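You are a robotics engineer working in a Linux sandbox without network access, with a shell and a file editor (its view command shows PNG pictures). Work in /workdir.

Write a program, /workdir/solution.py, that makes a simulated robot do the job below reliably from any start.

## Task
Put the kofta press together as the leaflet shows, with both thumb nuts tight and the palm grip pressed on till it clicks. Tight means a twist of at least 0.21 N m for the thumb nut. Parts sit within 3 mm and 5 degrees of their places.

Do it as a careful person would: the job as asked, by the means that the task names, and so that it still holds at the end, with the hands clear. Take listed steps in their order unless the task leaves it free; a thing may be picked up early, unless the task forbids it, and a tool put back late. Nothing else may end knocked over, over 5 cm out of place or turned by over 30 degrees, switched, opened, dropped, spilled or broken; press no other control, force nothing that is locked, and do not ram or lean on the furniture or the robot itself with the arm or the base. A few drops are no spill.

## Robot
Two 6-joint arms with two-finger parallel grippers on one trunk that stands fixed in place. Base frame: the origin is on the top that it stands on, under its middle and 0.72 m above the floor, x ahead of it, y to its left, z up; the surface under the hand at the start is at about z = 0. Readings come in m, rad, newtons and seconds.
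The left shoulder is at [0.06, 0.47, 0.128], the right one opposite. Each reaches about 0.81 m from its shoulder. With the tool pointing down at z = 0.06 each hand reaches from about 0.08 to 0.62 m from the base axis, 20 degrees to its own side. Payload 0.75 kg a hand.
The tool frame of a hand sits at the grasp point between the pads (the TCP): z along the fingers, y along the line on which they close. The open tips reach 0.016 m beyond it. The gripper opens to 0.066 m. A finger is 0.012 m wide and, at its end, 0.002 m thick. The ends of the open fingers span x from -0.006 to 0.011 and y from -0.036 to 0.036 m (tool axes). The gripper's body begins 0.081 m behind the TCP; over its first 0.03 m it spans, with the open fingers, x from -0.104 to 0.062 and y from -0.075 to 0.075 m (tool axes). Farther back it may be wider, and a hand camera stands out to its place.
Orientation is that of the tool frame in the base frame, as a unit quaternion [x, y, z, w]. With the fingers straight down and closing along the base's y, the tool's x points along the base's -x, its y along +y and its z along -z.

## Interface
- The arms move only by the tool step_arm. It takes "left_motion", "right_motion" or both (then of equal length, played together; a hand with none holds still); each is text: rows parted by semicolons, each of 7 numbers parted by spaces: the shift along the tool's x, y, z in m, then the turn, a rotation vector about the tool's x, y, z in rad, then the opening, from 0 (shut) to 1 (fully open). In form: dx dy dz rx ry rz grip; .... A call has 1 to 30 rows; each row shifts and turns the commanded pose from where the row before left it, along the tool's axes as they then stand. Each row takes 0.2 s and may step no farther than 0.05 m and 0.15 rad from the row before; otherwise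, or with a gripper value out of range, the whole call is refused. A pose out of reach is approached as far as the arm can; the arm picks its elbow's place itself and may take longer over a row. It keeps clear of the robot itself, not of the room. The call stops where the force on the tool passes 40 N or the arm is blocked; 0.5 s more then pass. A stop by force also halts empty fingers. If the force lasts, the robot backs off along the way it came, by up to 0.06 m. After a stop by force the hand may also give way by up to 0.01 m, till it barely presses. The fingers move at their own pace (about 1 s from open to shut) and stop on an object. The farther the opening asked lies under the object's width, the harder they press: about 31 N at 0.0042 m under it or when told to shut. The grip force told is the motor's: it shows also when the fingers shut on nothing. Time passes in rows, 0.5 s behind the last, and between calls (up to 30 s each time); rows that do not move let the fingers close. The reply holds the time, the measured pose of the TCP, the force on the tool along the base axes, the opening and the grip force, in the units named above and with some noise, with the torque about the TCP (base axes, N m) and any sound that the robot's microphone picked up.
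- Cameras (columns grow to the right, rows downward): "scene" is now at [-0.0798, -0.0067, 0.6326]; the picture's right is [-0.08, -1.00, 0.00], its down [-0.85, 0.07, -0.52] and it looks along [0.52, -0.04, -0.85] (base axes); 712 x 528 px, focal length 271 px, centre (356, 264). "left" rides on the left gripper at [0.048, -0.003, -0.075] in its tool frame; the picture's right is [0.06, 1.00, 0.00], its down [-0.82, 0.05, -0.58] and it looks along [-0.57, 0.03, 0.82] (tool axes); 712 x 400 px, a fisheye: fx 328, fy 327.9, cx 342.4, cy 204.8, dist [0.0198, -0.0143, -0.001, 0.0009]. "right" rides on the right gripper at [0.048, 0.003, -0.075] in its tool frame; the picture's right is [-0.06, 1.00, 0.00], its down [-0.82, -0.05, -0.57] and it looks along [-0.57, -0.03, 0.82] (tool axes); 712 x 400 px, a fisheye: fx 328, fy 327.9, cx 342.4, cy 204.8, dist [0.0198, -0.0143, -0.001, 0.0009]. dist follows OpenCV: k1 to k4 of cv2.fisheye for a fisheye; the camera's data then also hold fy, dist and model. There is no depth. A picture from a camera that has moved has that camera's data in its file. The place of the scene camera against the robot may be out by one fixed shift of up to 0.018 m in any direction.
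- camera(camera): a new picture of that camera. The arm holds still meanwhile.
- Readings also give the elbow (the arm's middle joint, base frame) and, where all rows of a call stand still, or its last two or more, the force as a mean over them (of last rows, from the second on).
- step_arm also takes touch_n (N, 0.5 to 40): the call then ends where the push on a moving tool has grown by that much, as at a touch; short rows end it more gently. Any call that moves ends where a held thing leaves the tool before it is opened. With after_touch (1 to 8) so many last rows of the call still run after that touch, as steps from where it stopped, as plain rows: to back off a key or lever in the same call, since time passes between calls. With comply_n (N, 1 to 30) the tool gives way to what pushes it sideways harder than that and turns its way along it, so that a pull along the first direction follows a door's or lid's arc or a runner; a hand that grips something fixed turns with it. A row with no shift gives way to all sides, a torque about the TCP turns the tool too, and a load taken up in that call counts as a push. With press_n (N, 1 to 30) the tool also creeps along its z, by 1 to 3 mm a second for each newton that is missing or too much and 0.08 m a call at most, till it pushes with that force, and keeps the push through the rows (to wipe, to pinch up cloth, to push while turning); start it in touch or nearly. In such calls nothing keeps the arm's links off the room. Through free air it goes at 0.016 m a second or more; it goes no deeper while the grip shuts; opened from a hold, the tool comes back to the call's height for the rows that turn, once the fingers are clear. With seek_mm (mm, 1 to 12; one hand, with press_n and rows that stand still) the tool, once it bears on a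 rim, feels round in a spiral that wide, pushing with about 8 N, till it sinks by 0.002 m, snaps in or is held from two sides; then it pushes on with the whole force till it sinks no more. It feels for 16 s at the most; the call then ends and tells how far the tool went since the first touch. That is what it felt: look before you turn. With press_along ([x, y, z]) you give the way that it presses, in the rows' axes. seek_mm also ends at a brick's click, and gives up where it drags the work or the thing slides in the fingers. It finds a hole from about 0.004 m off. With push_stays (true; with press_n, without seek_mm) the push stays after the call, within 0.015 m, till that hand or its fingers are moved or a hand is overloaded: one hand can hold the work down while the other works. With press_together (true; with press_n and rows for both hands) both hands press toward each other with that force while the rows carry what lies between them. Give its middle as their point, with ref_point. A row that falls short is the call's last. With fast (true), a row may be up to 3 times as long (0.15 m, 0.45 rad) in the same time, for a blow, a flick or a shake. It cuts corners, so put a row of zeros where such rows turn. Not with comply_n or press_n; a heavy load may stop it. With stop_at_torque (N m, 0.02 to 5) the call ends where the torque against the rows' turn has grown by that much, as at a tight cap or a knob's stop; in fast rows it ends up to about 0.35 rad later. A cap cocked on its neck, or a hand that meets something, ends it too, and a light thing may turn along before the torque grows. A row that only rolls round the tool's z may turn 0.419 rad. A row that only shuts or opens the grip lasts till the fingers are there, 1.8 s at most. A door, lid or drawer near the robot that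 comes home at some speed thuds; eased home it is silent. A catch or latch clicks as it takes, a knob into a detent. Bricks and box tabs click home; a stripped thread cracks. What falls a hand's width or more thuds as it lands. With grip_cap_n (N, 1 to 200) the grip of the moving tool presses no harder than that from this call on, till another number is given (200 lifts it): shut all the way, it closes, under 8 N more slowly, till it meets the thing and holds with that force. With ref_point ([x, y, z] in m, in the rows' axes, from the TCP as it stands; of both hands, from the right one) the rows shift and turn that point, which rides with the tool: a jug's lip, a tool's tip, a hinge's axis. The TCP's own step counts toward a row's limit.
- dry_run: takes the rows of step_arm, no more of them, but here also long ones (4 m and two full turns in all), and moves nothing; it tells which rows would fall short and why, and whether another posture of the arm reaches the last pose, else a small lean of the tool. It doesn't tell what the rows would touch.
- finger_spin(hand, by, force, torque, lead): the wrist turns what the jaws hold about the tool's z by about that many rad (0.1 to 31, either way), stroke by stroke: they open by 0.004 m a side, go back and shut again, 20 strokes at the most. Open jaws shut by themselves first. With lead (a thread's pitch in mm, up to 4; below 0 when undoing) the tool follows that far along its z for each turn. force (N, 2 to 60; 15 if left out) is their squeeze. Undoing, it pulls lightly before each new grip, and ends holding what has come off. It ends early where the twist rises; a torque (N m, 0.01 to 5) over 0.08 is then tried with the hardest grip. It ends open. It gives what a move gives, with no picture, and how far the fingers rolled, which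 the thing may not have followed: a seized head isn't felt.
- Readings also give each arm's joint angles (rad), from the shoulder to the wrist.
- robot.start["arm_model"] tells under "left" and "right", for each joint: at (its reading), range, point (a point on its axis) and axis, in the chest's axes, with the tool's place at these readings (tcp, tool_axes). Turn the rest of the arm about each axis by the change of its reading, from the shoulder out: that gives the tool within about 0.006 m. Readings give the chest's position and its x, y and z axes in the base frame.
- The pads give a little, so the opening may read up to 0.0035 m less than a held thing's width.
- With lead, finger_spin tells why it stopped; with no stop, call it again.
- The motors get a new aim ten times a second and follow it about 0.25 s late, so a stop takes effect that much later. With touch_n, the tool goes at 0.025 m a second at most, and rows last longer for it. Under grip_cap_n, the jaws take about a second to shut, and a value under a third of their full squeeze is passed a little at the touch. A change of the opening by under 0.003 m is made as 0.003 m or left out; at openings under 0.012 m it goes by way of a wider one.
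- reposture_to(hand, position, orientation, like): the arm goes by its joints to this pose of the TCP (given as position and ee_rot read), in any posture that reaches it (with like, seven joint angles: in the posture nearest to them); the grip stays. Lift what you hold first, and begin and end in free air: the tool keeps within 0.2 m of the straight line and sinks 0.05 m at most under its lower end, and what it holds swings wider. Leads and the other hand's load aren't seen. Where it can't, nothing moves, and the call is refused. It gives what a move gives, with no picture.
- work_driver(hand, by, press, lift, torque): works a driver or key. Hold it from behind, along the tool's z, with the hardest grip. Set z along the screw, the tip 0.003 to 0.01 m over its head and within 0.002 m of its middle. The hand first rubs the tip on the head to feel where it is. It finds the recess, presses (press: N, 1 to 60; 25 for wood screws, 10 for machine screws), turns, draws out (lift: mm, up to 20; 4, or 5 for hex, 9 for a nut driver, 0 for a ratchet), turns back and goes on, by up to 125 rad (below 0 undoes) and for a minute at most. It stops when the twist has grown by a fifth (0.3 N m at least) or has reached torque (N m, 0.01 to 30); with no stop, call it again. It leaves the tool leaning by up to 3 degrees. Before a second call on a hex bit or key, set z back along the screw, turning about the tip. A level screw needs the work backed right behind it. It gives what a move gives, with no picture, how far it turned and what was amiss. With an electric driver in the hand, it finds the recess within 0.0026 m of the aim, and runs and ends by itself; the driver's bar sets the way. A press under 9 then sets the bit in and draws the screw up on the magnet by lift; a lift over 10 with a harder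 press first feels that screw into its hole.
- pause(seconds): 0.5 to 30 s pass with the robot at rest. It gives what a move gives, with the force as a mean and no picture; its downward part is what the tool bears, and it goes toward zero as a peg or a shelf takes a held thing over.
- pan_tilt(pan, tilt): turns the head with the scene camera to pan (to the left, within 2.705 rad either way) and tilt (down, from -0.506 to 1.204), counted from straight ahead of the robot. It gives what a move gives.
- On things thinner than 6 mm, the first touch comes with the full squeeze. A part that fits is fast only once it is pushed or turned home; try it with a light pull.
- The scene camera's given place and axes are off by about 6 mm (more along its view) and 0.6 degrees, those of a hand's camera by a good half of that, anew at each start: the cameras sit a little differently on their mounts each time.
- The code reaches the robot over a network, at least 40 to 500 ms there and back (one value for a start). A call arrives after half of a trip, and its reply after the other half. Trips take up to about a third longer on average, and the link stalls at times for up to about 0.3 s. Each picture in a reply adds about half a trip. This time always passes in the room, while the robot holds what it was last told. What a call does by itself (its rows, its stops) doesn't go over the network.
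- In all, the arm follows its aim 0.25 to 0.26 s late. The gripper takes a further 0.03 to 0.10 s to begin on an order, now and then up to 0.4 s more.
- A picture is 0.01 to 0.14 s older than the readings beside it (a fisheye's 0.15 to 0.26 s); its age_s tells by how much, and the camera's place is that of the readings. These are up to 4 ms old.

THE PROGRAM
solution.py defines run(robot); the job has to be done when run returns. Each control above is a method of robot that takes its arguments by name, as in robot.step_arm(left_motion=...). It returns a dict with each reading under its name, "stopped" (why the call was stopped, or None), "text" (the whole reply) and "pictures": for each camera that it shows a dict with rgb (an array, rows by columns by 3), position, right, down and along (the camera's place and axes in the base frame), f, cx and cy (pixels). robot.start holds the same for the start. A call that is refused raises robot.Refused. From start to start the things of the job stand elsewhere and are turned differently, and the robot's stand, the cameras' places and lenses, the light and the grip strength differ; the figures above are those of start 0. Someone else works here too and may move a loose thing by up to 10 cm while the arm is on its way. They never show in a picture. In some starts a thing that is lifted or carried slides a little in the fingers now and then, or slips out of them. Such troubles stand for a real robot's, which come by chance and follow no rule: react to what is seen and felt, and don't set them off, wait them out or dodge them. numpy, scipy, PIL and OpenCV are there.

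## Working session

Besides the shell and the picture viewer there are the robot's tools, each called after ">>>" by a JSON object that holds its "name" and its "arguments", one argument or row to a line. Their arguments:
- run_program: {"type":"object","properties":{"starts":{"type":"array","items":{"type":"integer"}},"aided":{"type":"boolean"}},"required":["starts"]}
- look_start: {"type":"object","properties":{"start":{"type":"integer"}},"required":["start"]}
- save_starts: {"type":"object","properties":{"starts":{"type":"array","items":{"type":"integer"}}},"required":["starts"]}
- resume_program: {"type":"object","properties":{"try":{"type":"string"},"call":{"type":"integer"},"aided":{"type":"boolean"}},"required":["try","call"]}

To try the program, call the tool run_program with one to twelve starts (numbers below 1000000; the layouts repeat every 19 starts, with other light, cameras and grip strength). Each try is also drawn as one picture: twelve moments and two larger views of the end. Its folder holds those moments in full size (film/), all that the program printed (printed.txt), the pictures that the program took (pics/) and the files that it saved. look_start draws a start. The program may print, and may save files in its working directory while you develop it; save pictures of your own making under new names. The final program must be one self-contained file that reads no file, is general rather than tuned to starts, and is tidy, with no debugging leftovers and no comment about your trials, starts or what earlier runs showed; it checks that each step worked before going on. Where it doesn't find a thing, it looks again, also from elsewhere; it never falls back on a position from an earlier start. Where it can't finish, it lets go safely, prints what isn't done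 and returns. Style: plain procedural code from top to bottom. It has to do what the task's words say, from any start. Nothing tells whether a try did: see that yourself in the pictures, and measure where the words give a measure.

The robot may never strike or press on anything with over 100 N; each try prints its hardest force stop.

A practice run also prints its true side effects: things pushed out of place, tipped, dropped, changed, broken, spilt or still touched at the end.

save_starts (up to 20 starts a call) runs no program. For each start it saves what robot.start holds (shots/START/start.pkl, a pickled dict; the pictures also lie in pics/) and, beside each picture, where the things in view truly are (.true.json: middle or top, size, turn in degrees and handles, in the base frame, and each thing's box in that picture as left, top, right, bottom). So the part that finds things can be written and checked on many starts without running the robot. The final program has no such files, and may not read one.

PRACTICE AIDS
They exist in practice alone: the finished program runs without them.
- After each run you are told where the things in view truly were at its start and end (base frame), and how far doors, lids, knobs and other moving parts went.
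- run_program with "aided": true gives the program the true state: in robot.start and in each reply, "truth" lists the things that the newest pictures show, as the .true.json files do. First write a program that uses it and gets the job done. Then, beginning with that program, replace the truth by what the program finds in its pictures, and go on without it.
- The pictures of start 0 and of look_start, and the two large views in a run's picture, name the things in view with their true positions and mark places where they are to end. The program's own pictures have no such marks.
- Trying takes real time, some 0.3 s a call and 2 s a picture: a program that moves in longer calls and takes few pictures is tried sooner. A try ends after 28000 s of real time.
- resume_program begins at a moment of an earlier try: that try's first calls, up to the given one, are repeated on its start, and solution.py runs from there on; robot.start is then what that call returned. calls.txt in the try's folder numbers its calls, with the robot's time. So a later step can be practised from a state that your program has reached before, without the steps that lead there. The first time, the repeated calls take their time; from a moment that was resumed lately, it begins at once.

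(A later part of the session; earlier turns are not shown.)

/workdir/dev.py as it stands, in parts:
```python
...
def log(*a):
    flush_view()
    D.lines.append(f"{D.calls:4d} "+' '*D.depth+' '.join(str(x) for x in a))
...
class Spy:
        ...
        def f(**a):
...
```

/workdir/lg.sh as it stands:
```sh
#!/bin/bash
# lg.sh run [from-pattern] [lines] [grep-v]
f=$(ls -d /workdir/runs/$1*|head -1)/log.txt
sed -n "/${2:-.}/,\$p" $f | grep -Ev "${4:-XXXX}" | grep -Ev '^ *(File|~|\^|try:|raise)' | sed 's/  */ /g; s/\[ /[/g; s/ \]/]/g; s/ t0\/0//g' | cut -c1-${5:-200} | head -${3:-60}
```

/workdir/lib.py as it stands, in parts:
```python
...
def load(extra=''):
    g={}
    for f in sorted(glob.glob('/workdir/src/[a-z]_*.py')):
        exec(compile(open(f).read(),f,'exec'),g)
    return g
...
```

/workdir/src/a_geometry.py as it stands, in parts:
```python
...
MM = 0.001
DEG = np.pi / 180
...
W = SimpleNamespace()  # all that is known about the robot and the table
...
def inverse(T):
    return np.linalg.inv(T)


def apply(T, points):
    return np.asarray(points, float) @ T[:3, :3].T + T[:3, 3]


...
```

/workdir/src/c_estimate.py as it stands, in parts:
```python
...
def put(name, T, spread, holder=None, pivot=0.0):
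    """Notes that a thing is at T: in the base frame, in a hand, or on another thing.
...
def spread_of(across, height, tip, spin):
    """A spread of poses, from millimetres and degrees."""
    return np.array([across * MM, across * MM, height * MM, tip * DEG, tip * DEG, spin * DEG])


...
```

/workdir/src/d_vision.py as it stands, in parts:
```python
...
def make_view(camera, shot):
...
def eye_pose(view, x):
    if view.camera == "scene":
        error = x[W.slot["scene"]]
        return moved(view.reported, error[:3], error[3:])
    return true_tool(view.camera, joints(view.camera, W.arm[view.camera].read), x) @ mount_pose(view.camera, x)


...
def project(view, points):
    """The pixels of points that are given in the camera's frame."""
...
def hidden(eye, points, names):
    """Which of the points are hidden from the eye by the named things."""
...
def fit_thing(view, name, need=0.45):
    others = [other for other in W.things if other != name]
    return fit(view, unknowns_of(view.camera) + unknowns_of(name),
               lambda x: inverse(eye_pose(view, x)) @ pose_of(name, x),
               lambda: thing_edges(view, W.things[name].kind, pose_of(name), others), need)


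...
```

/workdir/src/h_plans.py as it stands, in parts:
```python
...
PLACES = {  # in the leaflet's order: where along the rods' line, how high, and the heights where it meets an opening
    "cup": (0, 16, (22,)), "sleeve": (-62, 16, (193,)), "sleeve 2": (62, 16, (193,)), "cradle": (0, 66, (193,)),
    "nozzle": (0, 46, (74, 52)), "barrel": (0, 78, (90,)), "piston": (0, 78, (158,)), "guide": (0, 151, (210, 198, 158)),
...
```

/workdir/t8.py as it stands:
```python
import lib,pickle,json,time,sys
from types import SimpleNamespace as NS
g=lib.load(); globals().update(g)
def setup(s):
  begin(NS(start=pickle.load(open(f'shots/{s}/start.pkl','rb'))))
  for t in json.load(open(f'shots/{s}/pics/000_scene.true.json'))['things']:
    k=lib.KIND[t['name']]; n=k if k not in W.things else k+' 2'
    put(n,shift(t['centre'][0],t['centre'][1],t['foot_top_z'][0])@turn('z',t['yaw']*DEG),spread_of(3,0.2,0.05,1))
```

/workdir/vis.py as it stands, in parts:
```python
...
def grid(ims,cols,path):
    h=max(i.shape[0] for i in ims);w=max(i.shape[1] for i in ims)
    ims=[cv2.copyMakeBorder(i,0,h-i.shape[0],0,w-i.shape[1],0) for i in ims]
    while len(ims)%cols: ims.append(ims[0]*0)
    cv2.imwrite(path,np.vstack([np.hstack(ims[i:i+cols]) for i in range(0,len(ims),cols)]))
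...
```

```bash
cd /workdir; ./lg.sh 015 . 120 "pic [0-9]* right *$|grip [0-9]" 220 | sed 's/base:[^;]*;//; s/trim.*//'
```

```text
 2 q6 0.054 aim 0.053 tq [-0.17, 0.03, 0.02] F [4.4 7. 2.3] open 0.027 sq 33.6 t 726.4 [(0.183, 130.0, [0.281, -0.038])]
 4 stroke 0 None q6 2.695 aim 2.700 tq [0.18, -0.03, 0.0] F [2.2 2.4 -8.5] open 0.0273 sq 13.6 t 729.1 [-0.1 -0.4 -6.3 -0.2 0.2 0.] [(0.183, -23.0, [0.281, -0.038])]
 7 pic 3 right  nut:0.90 e[1 -1 0] L[-0.5 -0.6 -0.2 0.1 -0.1 -0.];
 8 steer z=203.0 miss [0. -0.2 -1.5 -0.1 0. -0.3] 
 9 steer z=203.0 miss [-0.2 -0.9 -0.4 -0.2 -0. -0.] 
 10 q6 -2.702 aim -2.704 tq [0.07, 0.04, -0.02] F [0. 2.1 0.3] open 0.0281 sq 9.5 t 739.1
 12 stroke 1 None q6 2.696 aim 2.698 tq [-0.05, 0.17, 0.03] F [1.6 4. -0.2] open 0.0278 sq 9.8 t 744.4 [0. 0. -5.1 -0. -0.1 -0.] [(0.182, 25.0, [0.281, -0.038])]
 15 pic 5 right  nut:0.90 e[1 -1 1] L[-0.5 -0.5 -1.1 0. -0.1 -0.];
 16 steer z=202.1 miss [0.2 0.6 0.5 -0. 0.1 -0.] 
 17 q6 -2.689 aim -2.689 tq [-0.08, 0.02, 0.01] F [-1. -1.4 -0.6] open 0.0286 sq 9.5 t 753.4
 19 stroke 2 None q6 2.693 aim 2.700 tq [-0.14, 0.09, 0.1] F [-0.1 -0.6 -0.3] open 0.0278 sq 9.9 t 757.7 [0.1 -0. -5.5 0.1 0. -0.] [(0.181, 71.0, [0.281, -0.038])]
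 22 pic 7 right  nut:0.91 e[1 -1 1] L[-0.5 -0.5 -2.1 0. -0.2 -0.];
 23 steer z=201.1 miss [0.6 -0.7 0.2 -0.2 0. 0.] 
 24 q6 -2.695 aim -2.696 tq [-0.11, 0.09, 0.04] F [2.9 4.9 2.5] open 0.0289 sq 9.3 t 766.6
 26 stroke 3 None q6 2.689 aim 2.699 tq [-0.06, 0.04, 0.08] F [1.7 1.7 -0.4] open 0.0286 sq 9.6 t 771.5 [0.2 0.4 -3.9 0.1 -0. 0.] [(0.18, 122.0, [0.281, -0.038])]
 29 pic 9 right  nut:0.84 e[1 -1 0] L[-0.5 -0.5 -3.3 0. -0.2 -0.];
 30 steer z=199.9 miss [0.2 1. -1.5 0.1 -0.1 -0.] 
 31 steer z=199.9 miss [-0.7 -1. -1.1 -0.5 0.2 0.1] 
 32 steer z=199.9 miss [0.8 1.5 0.6 0.5 -0.3 -0.1] 
 33 q6 -2.695 aim -2.694 tq [0.1, 0.0, -0.03] F [-3.7 -6.2 -0.1] open 0.0294 sq 9.4 t 782.4
 35 stroke 4 None q6 2.696 aim 2.701 tq [0.05, 0.07, 0.02] F [-1.4 -3.4 0.4] open 0.0294 sq 9.6 t 786.8 [0.1 1.3 -2.8 0.7 -0.2 0.] [(0.178, 173.0, [0.281, -0.038])]
 38 pic 11 right  nut:0.89 e[1 -1 1] L[-0.5 -0.5 -4.9 0. -0.2 -0.];
 39 steer z=198.3 miss [-0.3 -1. 1.8 0. -0.1 -0.] 
 40 steer z=198.3 miss [0.6 0.4 0.6 0. -0.1 -0.] 
 41 q6 -2.692 aim -2.690 tq [-0.11, 0.07, 0.03] F [2.4 3.4 -0.5] open 0.0294 sq 9.8 t 796.7
 43 stroke 5 None q6 2.690 aim 2.701 tq [0.16, -0.03, 0.03] F [0.8 1.1 -2.2] open 0.0273 sq 9.8 t 801.0 [-0.1 -0. -2.9 -0. 0.3 0.] [(0.177, -114.0, [0.281, -0.038])]
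 46 pic 13 right  nut:0.88 e[1 -1 1] L[-0.5 -0.5 -5.4 0. -0.2 -0.];
 47 steer z=197.8 miss [-0.2 -0.1 -2. -0.5 0.1 -0.1] 
 48 steer z=197.8 miss [-0.1 0.7 -0.8 -0. 0.3 0.1] 
 49 q6 -2.694 aim -2.692 tq [0.09, 0.04, 0.04] F [-1.6 -4. 0.6] open 0.0281 sq 9.5 t 811.1
 51 stroke 6 None q6 2.698 aim 2.701 tq [0.07, 0.11, 0.0] F [-1.3 -3.2 0.] open 0.0278 sq 9.5 t 815.4 [-0. 0.7 -2.4 0.4 0.1 -0.] [(0.176, -65.0, [0.281, -0.038])]
 54 pic 15 right  nut:0.84 e[1 -1 2] L[-0.6 -0.5 -6.2 0.1 -0.3 -0.];
 55 steer z=197.0 miss [0.7 -0.8 -1.4 0. 0.3 -0.] 
 56 steer z=197.0 miss [0.2 -0.8 -1.2 -0.1 -0. 0.] 
 57 steer z=197.0 miss [0.6 -0.2 0.1 0.1 -0.1 -0.2] 
 58 q6 -2.701 aim -2.699 tq [0.06, 0.01, -0.01] F [1.8 3.8 0.6] open 0.0286 sq 10.1 t 826.2
 60 stroke 7 None q6 2.695 aim 2.702 tq [-0.02, 0.07, 0.04] F [1.9 4.7 0.3] open 0.0283 sq 10.0 t 830.6 [0.4 -0. -0.1 -0.1 -0. -0.] [(0.175, -15.0, [0.281, -0.038])]
 63 pic 17 right  nut:0.80 e[1 -1 1] L[-0.5 -0.4 -7.4 0.1 -0.3 -0.];
 64 steer z=195.8 miss [-0.4 0.2 -0.2 -0.2 0.1 -0.] 
 65 q6 -2.696 aim -2.695 tq [-0.03, 0.11, 0.01] F [1.1 2.6 4.] open 0.0294 sq 10.2 t 839.5
 67 stroke 8 None q6 2.692 aim 2.701 tq [-0.08, 0.03, 0.05] F [1.9 1.4 -0.2] open 0.0294 sq 10.0 t 843.9 [0.2 0.1 0.9 -0. 0.2 0.] [(0.174, 36.0, [0.281, -0.038])]
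 70 pic 19 right  nut:0.82 e[1 -1 1] L[-0.5 -0.4 -8.5 0.1 -0.3 -0.];
 71 steer z=194.7 miss [0.9 1. 0.7 0.3 -0.2 -0.1] 
 72 steer z=194.7 miss [0.1 -0.4 0.6 0.1 -0. -0.] 
 73 q6 -2.693 aim -2.693 tq [0.13, -0.03, -0.02] F [-2.5 -5. -0.1] open 0.0294 sq 10.2 t 853.7
 75 stroke 9 None q6 2.689 aim 2.700 tq [0.0, -0.01, 0.01] F [-4.6 -10. -0.2] open 0.0273 sq 9.5 t 859.6 [0. 2.9 1.9 0.8 -0.3 0.] [(0.173, 110.0, [0.281, -0.038])]
 78 pic 21 right  nut:0.87 e[0 -1 1] L[-0.5 -0.4 -9.5 0. -0.3 -0.];
 79 steer z=193.7 miss [-0.5 0. 2.1 -0. 0.2 -0.1] 
 80 steer z=193.7 miss [1.1 0.4 1.5 0.1 -0.1 -0.1] 
 81 steer z=193.7 miss [0.6 0.3 -1.3 0.1 -0.1 0.] 
 82 q6 -2.691 aim -2.695 tq [0.03, 0.07, 0.03] F [-1. -2.4 0.5] open 0.0278 sq 9.8 t 870.4
 83 >> step_arm stopped in row 19 (right hand): the torque grew by the amount asked; the commanded pose is now the measured one ['stopped in row 19 (right hand): the torque grew by the amount asked; the commanded pose is
 84 stroke 10 stopped in row 19 (right hand): the torque grew by the amount asked; the commanded pose is now the measured one q6 2.565 aim 2.565 tq [-0.07, 0.04, -0.03] F [3.1 5.3 5.1] open 0.0283 sq 11.6 t 874.9 [0.8 -2
 85 rest q6 2.565 aim 2.565 tq [-0.06, 0.09, -0.04] F [2.8 6. 4.8] open 0.0281 sq 11.6 t 876.0
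 87 open q6 -0.992 aim -0.992 tq [-0.06, 0.01, 0.01] F [0.9 2.2 1.] open 0.0403 sq 0.1 t 880.3
 89 q6 -0.998 aim -0.992 tq [0.1, 0.05, -0.01] F [-0.2 -0.7 -0.3] open 0.0283 sq 33.3 t 881.7 [(0.172, 176.0, [0.281, -0.038])]
 90 None q6 -0.956 aim -0.942 tq [0.03, 0.06, 0.05] F [-2.5 -3.8 0.6] open 0.0283 sq 33.3 t 883.4 
 91 None q6 -0.907 aim -0.892 tq [0.18, -0.15, 0.04] F [-2. -2.9 0.] open 0.0281 sq 32.6 t 884.9 
 93 None q6 -0.851 aim -0.842 tq [0.16, -0.05, 0.05] F [-2. -4.3 -0.4] open 0.0268 sq 33.1 t 886.5 [(0.172, 177.0, [0.281, -0.038])]
 94 None q6 -0.805 aim -0.792 tq [0.27, -0.3, -0.01] F [-3.4 -5.4 -0.2] open 0.0268 sq 33.3 t 888.1 
 95 None q6 -0.778 aim -0.742 tq [0.06, -0.14, 0.25] F [-1.5 -4.3 -0.2] open 0.0268 sq 33.4 t 889.7 
 97 None q6 -0.752 aim -0.692 tq [0.0, -0.11, 0.39] F [-0.2 -2.3 0.5] open 0.0268 sq 32.9 t 891.3 [(0.172, 173.0, [0.281, -0.038])]
 98 None q6 -0.721 aim -0.642 tq [0.1, -0.13, 0.58] F [-1.6 -3.2 -1.4] open 0.027 sq 33.3 t 893.0 
 99 None q6 -0.677 aim -0.592 tq [0.05, -0.05, 0.63] F [-0.8 -2.7 0.7] open 0.0273 sq 32.8 t 894.5 
 101 None q6 -0.617 aim -0.542 tq [0.1, -0.13, 0.58] F [-1.1 -3.9 0.2] open 0.0278 sq 32.8 t 896.1 [(0.172, 173.0, [0.281, -0.038])]
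 102 None q6 -0.572 aim -0.492 tq [-0.1, 0.0, 0.58] F [0.8 -0.7 2.5] open 0.0281 sq 32.9 t 897.8 
 103 None q6 -0.412 aim -0.342 tq [-0.04, 0.06, 0.54] F [0.1 -6.3 4.6] open 0.0286 sq 33.0 t 899.3 
 105 None q6 -0.232 aim -0.192 tq [-0.04, -0.01, 0.24] F [-6.9 -14.9 -0.6] open 0.0273 sq 33.0 t 900.9 [(0.172, 173.0, [0.281, -0.038])]
 106 None q6 -0.099 aim -0.042 tq [-0.18, 0.27, 0.45] F [-3.7 -9. 7.4] open 0.0265 sq 32.7 t 902.6 
 107 None q6 0.055 aim 0.108 tq [-0.1, -0.08, 0.4] F [-7.5 -9.2 0.8] open 0.0265 sq 32.8 t 904.2 
 109 None q6 0.218 aim 0.258 tq [0.12, 0.15, 0.3] F [-10. -10.9 -0.8] open 0.026 sq 32.5 t 905.7 [(0.172, 166.0, [0.266, -0.026])]
 110 None q6 0.279 aim 0.408 tq [-0.07, 0.15, 1.07] F [-7.1 -6.7 2.6] open 0.026 sq 33.9 t 907.4 
 112 q6 0.394 aim 0.408 tq [-0.07, 0.08, 0.09] F [-4.6 -1.6 -2.] open 0.0403 sq 1.3 t 908.6 [(0.172, 165.0, [0.263, -0.024])]
 112 END cpu 5.548484182 real 450.49878430366516
```

```bash
cd /workdir && python - <<'E'
import cv2,vis,json,numpy as np,pickle
ims=[]
for s in range(1,19):
    im=cv2.imread(f'shots/{s}/pics/000_scene.png'); d=json.load(open(f'shots/{s}/pics/000_scene.true.json'))['things']
    b=np.array([t['box'] for t in d if t['name']!='leaflet']); cx,cy=(b[:,0].min()+b[:,2].max())//2,(b[:,1].min()+b[:,3].max())//2
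    ims.append(cv2.getRectSubPix(im,(440,200),(float(cx),float(cy))))
    st=pickle.load(open(f'shots/{s}/start.pkl','rb')); p=st['pictures']['scene']; print(s,round(p['f']),st['head pan, tilt'],np.round(p['position'],2),im.shape[:2],len(d),end='; ')
vis.grid(ims,3,'v/a.png')
E
```

```text
1 275 [0.028, 1.044] [-0.08  0.    0.63] (528, 712) 16; 2 279 [-0.152, 1.063] [-0.08 -0.01  0.63] (528, 712) 16; 3 319 [-0.084, 1.018] [-0.08 -0.01  0.63] (528, 712) 16; Traceback (most recent call last):
  File "<stdin>", line 5, in <module>
KeyError: 'box'
```

View /workdir/v/a.png

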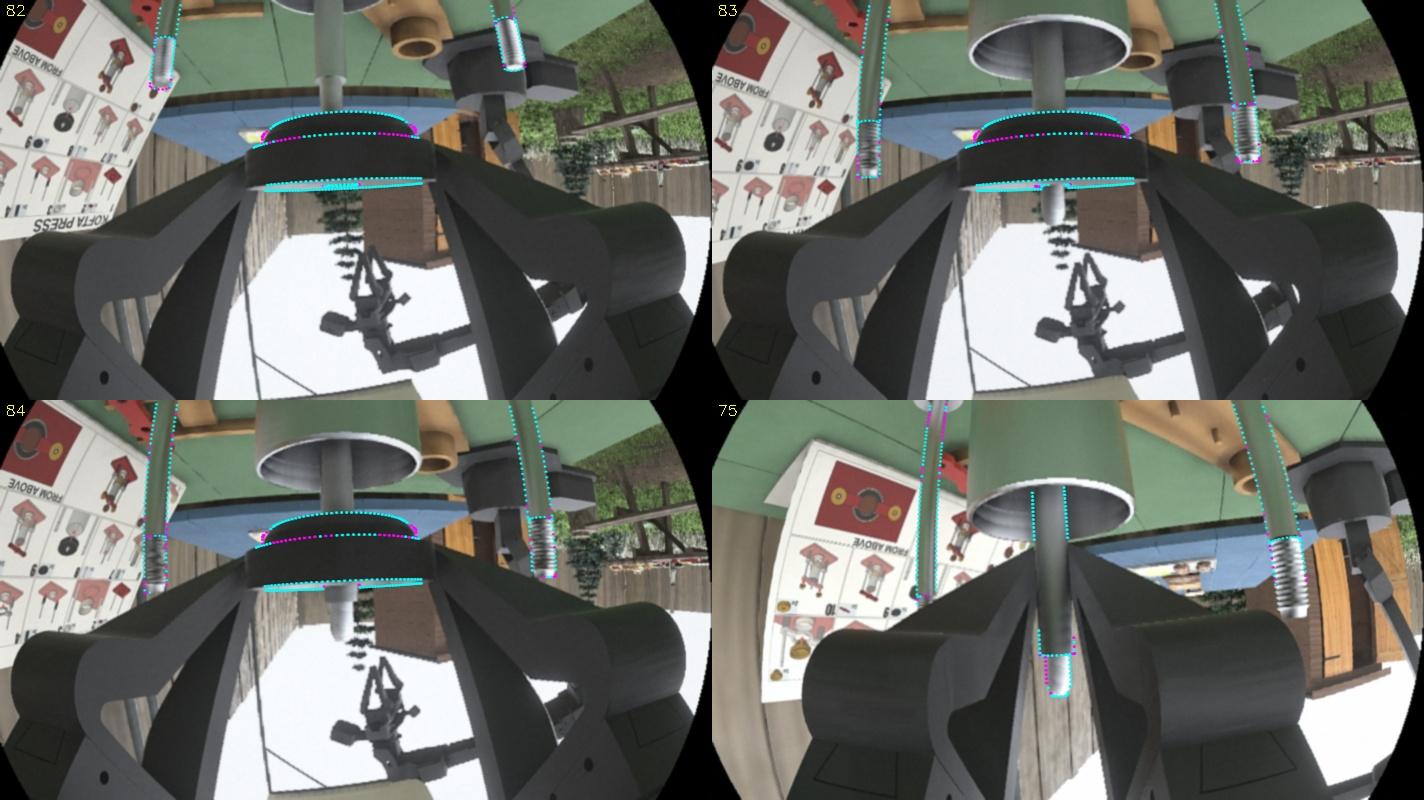

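```bash
cd /workdir && python - <<'E'
import cv2,vis,json,numpy as np,pickle
ims=[]
for s in range(1,19):
    im=cv2.imread(f'shots/{s}/pics/000_scene.png'); d=json.load(open(f'shots/{s}/pics/000_scene.true.json'))['things']
    b=np.array([t['box'] for t in d if t['name']!='leaflet' and 'box' in t]); cx,cy=(b[:,0].min()+b[:,2].max())//2,(b[:,1].min()+b[:,3].max())//2
    ims.append(cv2.getRectSubPix(im,(440,200),(float(cx),float(cy))))
    st=pickle.load(open(f'shots/{s}/start.pkl','rb')); p=st['pictures']['scene']; print(s,round(p['f']),st['head pan, tilt'],len(d),end='; ')
vis.grid(ims,3,'v/a.png')
E
```

```text
1 275 [0.028, 1.044] 16; 2 279 [-0.152, 1.063] 16; 3 319 [-0.084, 1.018] 16; 4 290 [-0.127, 0.906] 16; 5 365 [0.155, 0.859] 15; 6 279 [0.297, 0.784] 16; 7 362 [0.061, 1.019] 16; 8 344 [-0.098, 1.087] 16; 9 310 [-0.017, 0.927] 16; 10 270 [-0.33, 1.068] 16; 11 329 [-0.12, 1.072] 16; 12 340 [0.246, 0.988] 16; 13 286 [-0.227, 0.972] 16; 14 325 [-0.059, 1.098] 16; 15 321 [-0.208, 0.979] 16; 16 347 [0.014, 1.079] 16; 17 300 [-0.094, 0.972] 16; 18 320 [-0.075, 0.941] 16; 
```

View /workdir/v/a.png

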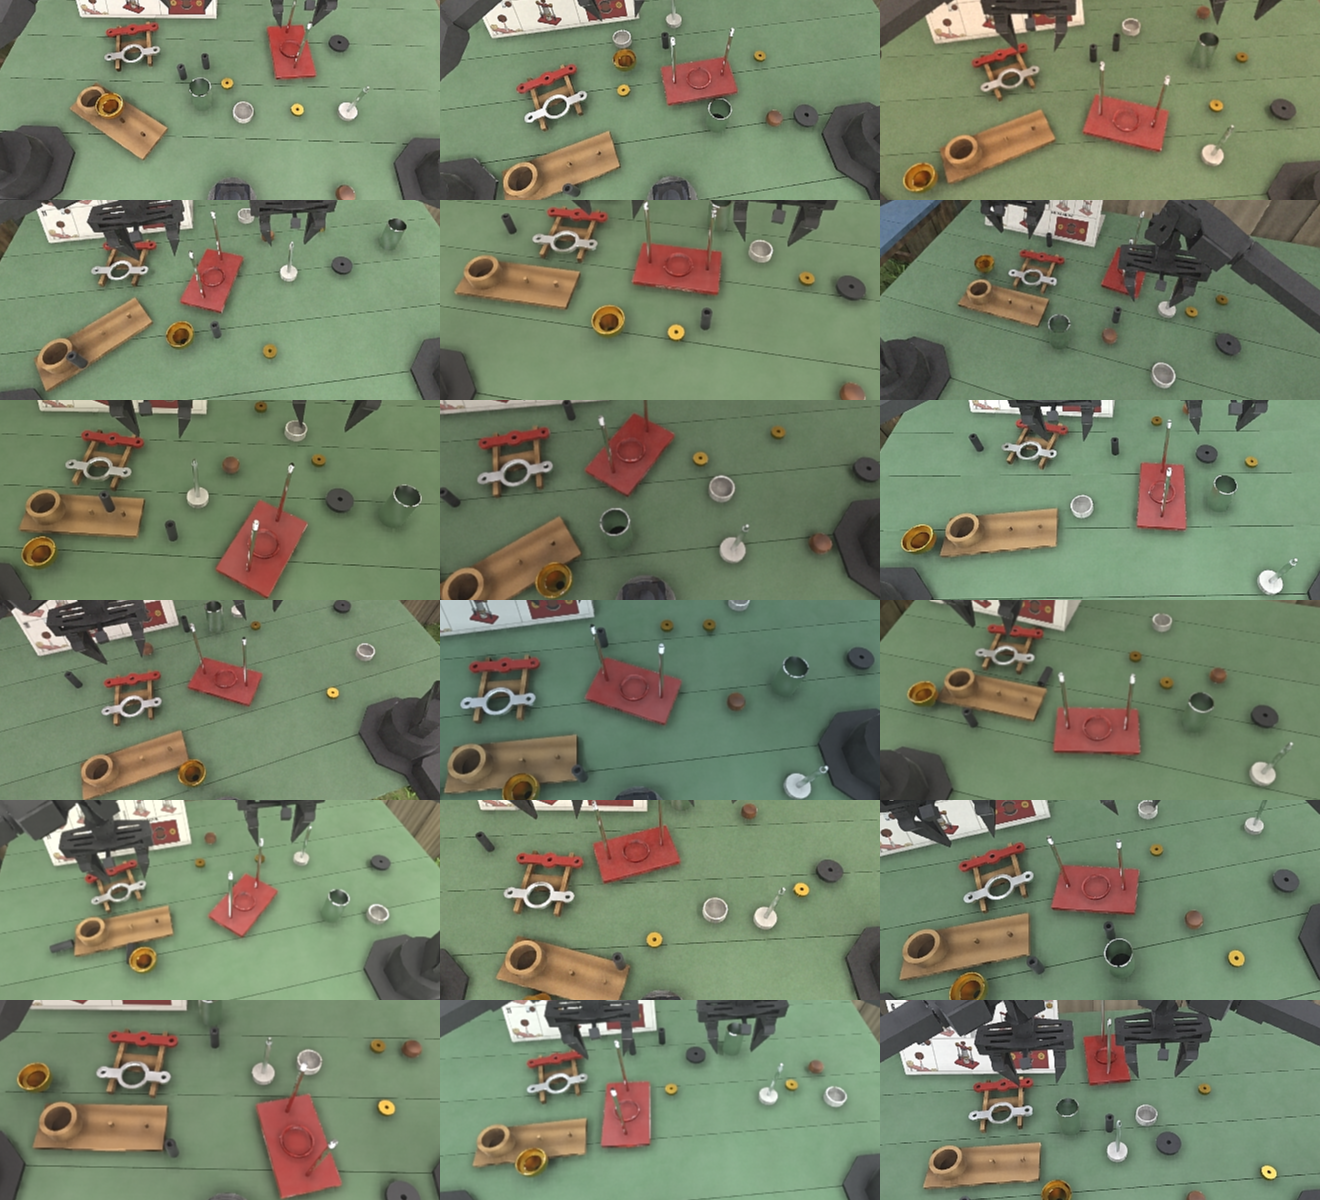

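```bash
cd /workdir && python - <<'E'
import json,glob
for s in range(19):
    for t in json.load(open(f'shots/{s}/pics/000_scene.true.json'))['things']:
        if t['name']!='leaflet' and (t['tilt'] or (t['foot_top_z'][0]>0.001 and t['name'] not in('ring cradle','yoke bar'))) or s==0 and t['name']=='leaflet': print(s,t)
E
cat > t9.py <<'E'
exec(open('t8.py').read())
import collections
from PIL import Image
R=collections.defaultdict(list)
gx,gy=np.meshgrid(np.arange(-0.05,0.9,0.0025),np.arange(-0.7,0.7,0.0025),indexing='ij'); G=np.stack([gx,gy,0*gx],-1)
for s in range(19):
    setup(s); st=pickle.load(open(f'shots/{s}/start.pkl','rb')); v=make_view('scene',st['pictures']['scene'])
    for n in W.things: put(n,W.things[n].anchor,spread_of(.5,.2,.05,.5))
    sh={n:fit_thing(v,n,0.4) for n in ['base','board','cradle','yoke','guide','cup','nozzle','nut','nut 2','grip','barrel','piston','sleeve','sleeve 2','rest'] if n in W.things}
    if s<19: print(s,' '.join(f'{n[:2]}{x or 0:.2f}' for n,x in sh.items()),(W.x[:6]/([MM]*3+[DEG]*3)).round(1))
    E=eye_pose(v,W.x); px=project(v,apply(inverse(E),G)).astype(np.float32); im=cv2.remap(v.image,px,None,cv2.INTER_LINEAR)
    table=np.median(im[60:240,120:440].reshape(-1,3),0); f=np.log((im+8)/(table+8)); f=np.stack([f[...,0]-f[...,1],f[...,2]-f[...,1],f.mean(-1)],-1)
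    allm=np.zeros(G.shape[:2],bool)
    for n,x in sh.items():
        m=hidden(E[:3,3],G.reshape(-1,3)-[0,0,.001],[n]).reshape(G.shape[:2]); allm|=m
        m=cv2.erode(m.astype(np.uint8),np.ones((3,3)))>0
        if (x or 0)>0.6 and m.any(): R[W.things[n].kind].append(f[m][np.random.randint(m.sum(),size=200)])
    m=~(cv2.dilate(allm.astype(np.uint8),np.ones((3,3)))>0)[60:200,120:440]; R['table'].append(f[60:200,120:440][m][::50])
for k,a in R.items():
    a=np.vstack(a); print(k.ljust(8),len(R[k]),*(np.percentile(a[:,i],[5,25,50,75,95]).round(2) for i in range(3)))
E
python t9.py
```

```text
0 {'name': 'leg sleeve', 'centre': [0.298, 0.338, 0.037], 'size': [0.02, 0.02, 0.05], 'yaw': -17.0, 'tilt': 0, 'foot_top_z': [0.012, 0.062], 'box': [203, 259, 220, 275]}
0 {'name': 'leaflet', 'centre': [0.671, 0.357, 0.133], 'size': [0.42, 0.193, 0.265], 'yaw': -93.0, 'tilt': 0, 'foot_top_z': [0.0, 0.265], 'box': [130, 83, 296, 201]}
1 {'name': 'brass nozzle', 'centre': [0.203, 0.296, 0.035], 'size': [0.059, 0.059, 0.044], 'yaw': -133.0, 'tilt': 7, 'foot_top_z': [0.009, 0.062], 'box': [217, 274, 246, 299]}
4 {'name': 'leg sleeve', 'centre': [0.199, 0.335, 0.037], 'size': [0.02, 0.02, 0.05], 'yaw': -40.0, 'tilt': 0, 'foot_top_z': [0.012, 0.062], 'box': [158, 352, 181, 370]}
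7 {'name': 'leg sleeve', 'centre': [0.294, 0.262, 0.037], 'size': [0.02, 0.02, 0.05], 'yaw': -131.0, 'tilt': 0, 'foot_top_z': [0.012, 0.062], 'box': [236, 241, 253, 263]}
12 {'name': 'leg sleeve', 'centre': [0.417, 0.279, 0.009], 'size': [0.02, 0.02, 0.05], 'yaw': 85.0, 'tilt': 90, 'foot_top_z': [-0.004, 0.022], 'box': [299, 211, 315, 231]}
13 {'name': 'leg sleeve', 'centre': [0.263, 0.17, 0.009], 'size': [0.02, 0.02, 0.05], 'yaw': -93.0, 'tilt': 90, 'foot_top_z': [-0.004, 0.022], 'box': [250, 297, 259, 319]}
13 {'name': 'leg sleeve', 'centre': [0.321, 0.335, 0.009], 'size': [0.02, 0.02, 0.05], 'yaw': 9.0, 'tilt': 90, 'foot_top_z': [-0.004, 0.022], 'box': [173, 294, 198, 308]}
14 {'name': 'leg sleeve', 'centre': [0.108, 0.074, 0.037], 'size': [0.02, 0.02, 0.05], 'yaw': 134.0, 'tilt': 0, 'foot_top_z': [0.012, 0.062], 'box': [300, 313, 315, 331]}
14 {'name': 'brass nozzle', 'centre': [0.038, 0.221, 0.021], 'size': [0.059, 0.059, 0.044], 'yaw': 87.0, 'tilt': 57, 'foot_top_z': [-0.025, 0.067], 'box': [204, 354, 239, 388]}
0 ba0.80 bo0.64 cr0.84 yo0.68 gu0.92 cu0.82 no0.74 nu0.78 nu0.87 gr0.00 ba0.71 pi0.77 sl0.81 sl0.97 re0.68 [-4.9  7.2  1.   0.1  0.3 -0.4]
1 ba0.79 bo0.84 cr0.91 yo0.78 gu0.96 cu0.98 no0.76 nu0.90 nu0.93 gr0.00 ba0.61 pi0.77 sl0.96 sl0.98 re0.76 [ 9.  -4.2  7.9 -0.5 -0.2  0.1]
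2 ba0.86 bo0.83 cr0.94 yo0.71 gu0.86 cu0.90 no0.84 nu0.98 nu0.92 gr0.00 ba0.66 pi0.79 sl0.86 sl0.89 re0.81 [ 9.1  2.5  2.2 -0.4  0.   0. ]
3 ba0.82 bo0.73 cr0.83 yo0.69 gu0.94 cu0.89 no0.85 nu0.85 nu0.91 gr0.00 ba0.72 pi0.70 sl0.96 sl0.97 re0.72 [-16.9  12.    7.1  -0.3  -0.    0.4]
4 ba0.84 bo0.77 cr0.89 yo0.48 gu0.96 cu0.67 no0.79 nu0.86 nu0.43 gr0.00 ba0.85 pi0.81 sl0.82 sl0.85 re0.65 [ 10.9 -16.3   0.2  -0.    0.2   0.2]
5 ba0.78 bo0.72 cr0.78 yo0.70 gu0.84 cu0.94 no0.85 nu0.80 nu0.89 gr0.00 ba0.70 pi0.31 sl0.96 sl0.94 re0.62 [  5.7 -10.9  -5.5   0.1   0.2   0.1]
6 ba0.57 bo0.75 cr0.93 yo0.78 gu0.86 cu0.91 no0.84 nu0.88 nu0.92 gr0.00 ba0.66 pi0.57 sl0.90 sl0.78 re0.54 [-5.   9.1  0.5  0.2  0.  -0.2]
7 ba0.82 bo0.73 cr0.74 yo0.80 gu0.88 cu0.93 no0.87 nu0.89 nu0.94 gr0.00 ba0.68 pi0.76 sl0.83 sl0.94 re0.71 [-17.1   6.7  10.5   0.3  -0.   -0.2]
8 ba0.79 bo0.71 cr0.86 yo0.69 gu0.88 cu0.95 no0.81 nu0.92 nu0.91 gr0.00 ba0.57 pi0.75 sl0.96 sl0.92 re0.64 [-2.1 -7.5  3.6 -0.   0.2 -0.3]
9 ba0.82 bo0.81 cr0.83 yo0.52 gu0.96 cu0.95 no0.93 nu0.94 nu0.86 gr0.00 ba0.67 pi0.84 sl0.98 sl0.96 re0.72 [  5.3 -13.8   0.9  -0.4   0.4  -0. ]
10 ba0.83 bo0.79 cr0.92 yo0.75 gu0.96 cu0.91 no0.83 nu0.87 nu0.95 gr0.00 ba0.70 pi0.46 sl0.89 sl0.90 re0.61 [ 0.6 -7.2 -5.2  0.   0.2  0.1]
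11 ba0.79 bo0.75 cr0.81 yo0.71 gu0.92 cu0.94 no0.80 nu0.93 nu0.94 gr0.00 ba0.59 pi0.88 sl0.79 sl0.89 re0.67 [ -2.8 -20.4  -3.3  -0.3   1.4   0.1]
12 ba0.82 bo0.73 cr0.69 yo0.66 gu0.92 cu0.83 no0.69 nu0.94 nu0.87 gr0.00 ba0.53 pi0.83 sl0.75 sl0.18 re0.55 [-3.3  9.   1.2  0.4 -0.1 -0.3]
13 ba0.78 bo0.77 cr0.82 yo0.58 gu0.92 cu0.90 no0.82 nu0.00 nu0.90 gr0.00 ba0.63 pi0.67 sl0.29 sl0.08 re0.65 [-14.7  15.5   5.2  -0.1  -0.2   0. ]
14 ba0.82 bo0.88 cr0.81 yo0.71 gu0.93 cu0.96 no0.35 nu0.97 nu0.79 gr0.00 ba0.64 pi0.87 sl0.97 sl0.82 re0.74 [ 7.5 -1.3 -2.2 -0.  -0.1  0.2]
15 ba0.79 bo0.72 cr0.67 yo0.75 gu0.90 cu0.83 no0.86 nu0.79 nu0.90 gr0.00 ba0.75 pi0.79 sl0.80 sl0.92 re0.72 [10.4  1.4  1.6  0.1 -0.6  0.1]
16 ba0.74 bo0.80 cr0.72 yo0.67 gu0.84 cu0.87 no0.81 nu0.97 nu0.92 gr0.00 ba0.64 pi0.78 sl0.76 sl0.80 re0.62 [16.  -2.9 -2.1  0.  -0.7  0.3]
17 ba0.74 bo0.77 cr0.82 yo0.52 gu0.93 cu0.90 no0.75 nu0.92 nu0.88 gr0.00 ba0.68 pi0.73 sl0.60 sl0.91 re0.69 [-0.8 14.3  2.3 -0.9  0.  -0.2]
18 ba0.76 bo0.80 cr0.74 yo0.75 gu0.94 cu0.98 no0.88 nu0.94 nu0.87 gr0.00 ba0.74 pi0.84 sl0.83 sl0.93 re0.79 [ 8.1 12.   1.6 -0.2 -0.4 -0.3]
base     18 [0.32 0.77 0.83 0.89 1.01] [0.08 0.16 0.18 0.2  0.21] [-0.43 -0.28 -0.2  -0.13 -0.04]
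board    19 [0.34 0.38 0.39 0.4  0.42] [-0.13 -0.1  -0.09 -0.07 -0.02] [-0.67 -0.16 -0.03  0.08  0.17]
cradle   19 [0.13 0.15 0.16 0.18 0.2 ] [0.15 0.19 0.21 0.22 0.23] [0.1  0.32 0.41 0.49 0.57]
yoke     15 [0.71 0.88 0.95 0.99 1.03] [0.07 0.11 0.14 0.15 0.17] [-0.53 -0.34 -0.28 -0.23 -0.18]
guide    19 [0.1  0.14 0.16 0.17 0.18] [0.15 0.21 0.23 0.24 0.25] [-0.74 -0.48 -0.39 -0.35 -0.26]
cup      19 [0.15 0.17 0.18 0.19 0.2 ] [0.16 0.17 0.18 0.18 0.19] [-0.06  0.07  0.17  0.27  0.43]
nozzle   18 [0.23 0.39 0.49 0.57 0.67] [-0.86 -0.66 -0.53 -0.43 -0.29] [-0.88 -0.66 -0.45 -0.29 -0.06]
nut      36 [0.25 0.31 0.35 0.37 0.42] [-0.61 -0.52 -0.48 -0.43 -0.35] [-0.63 -0.37 -0.15  0.09  0.32]
barrel   16 [-0.07 -0.05 -0.01  0.04  0.12] [-0.03 -0.02  0.02  0.08  0.18] [-0.77 -0.51 -0.27 -0.2  -0.03]
piston   16 [0.01 0.15 0.17 0.18 0.19] [0.04 0.16 0.18 0.19 0.2 ] [-0.07  0.27  0.46  0.53  0.59]
sleeve   35 [0.07 0.1  0.12 0.15 0.19] [0.11 0.16 0.19 0.21 0.23] [-0.93 -0.76 -0.66 -0.55 -0.39]
rest     17 [0.16 0.22 0.34 0.38 0.93] [-0.1  -0.07 -0.01  0.15  0.22] [-0.59 -0.3  -0.1   0.13  0.48]
table    19 [-0.04 -0.03 -0.02 -0.01  0.01] [-0.01 -0.    0.    0.01  0.02] [-0.23 -0.03  0.02  0.05  0.09]
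```

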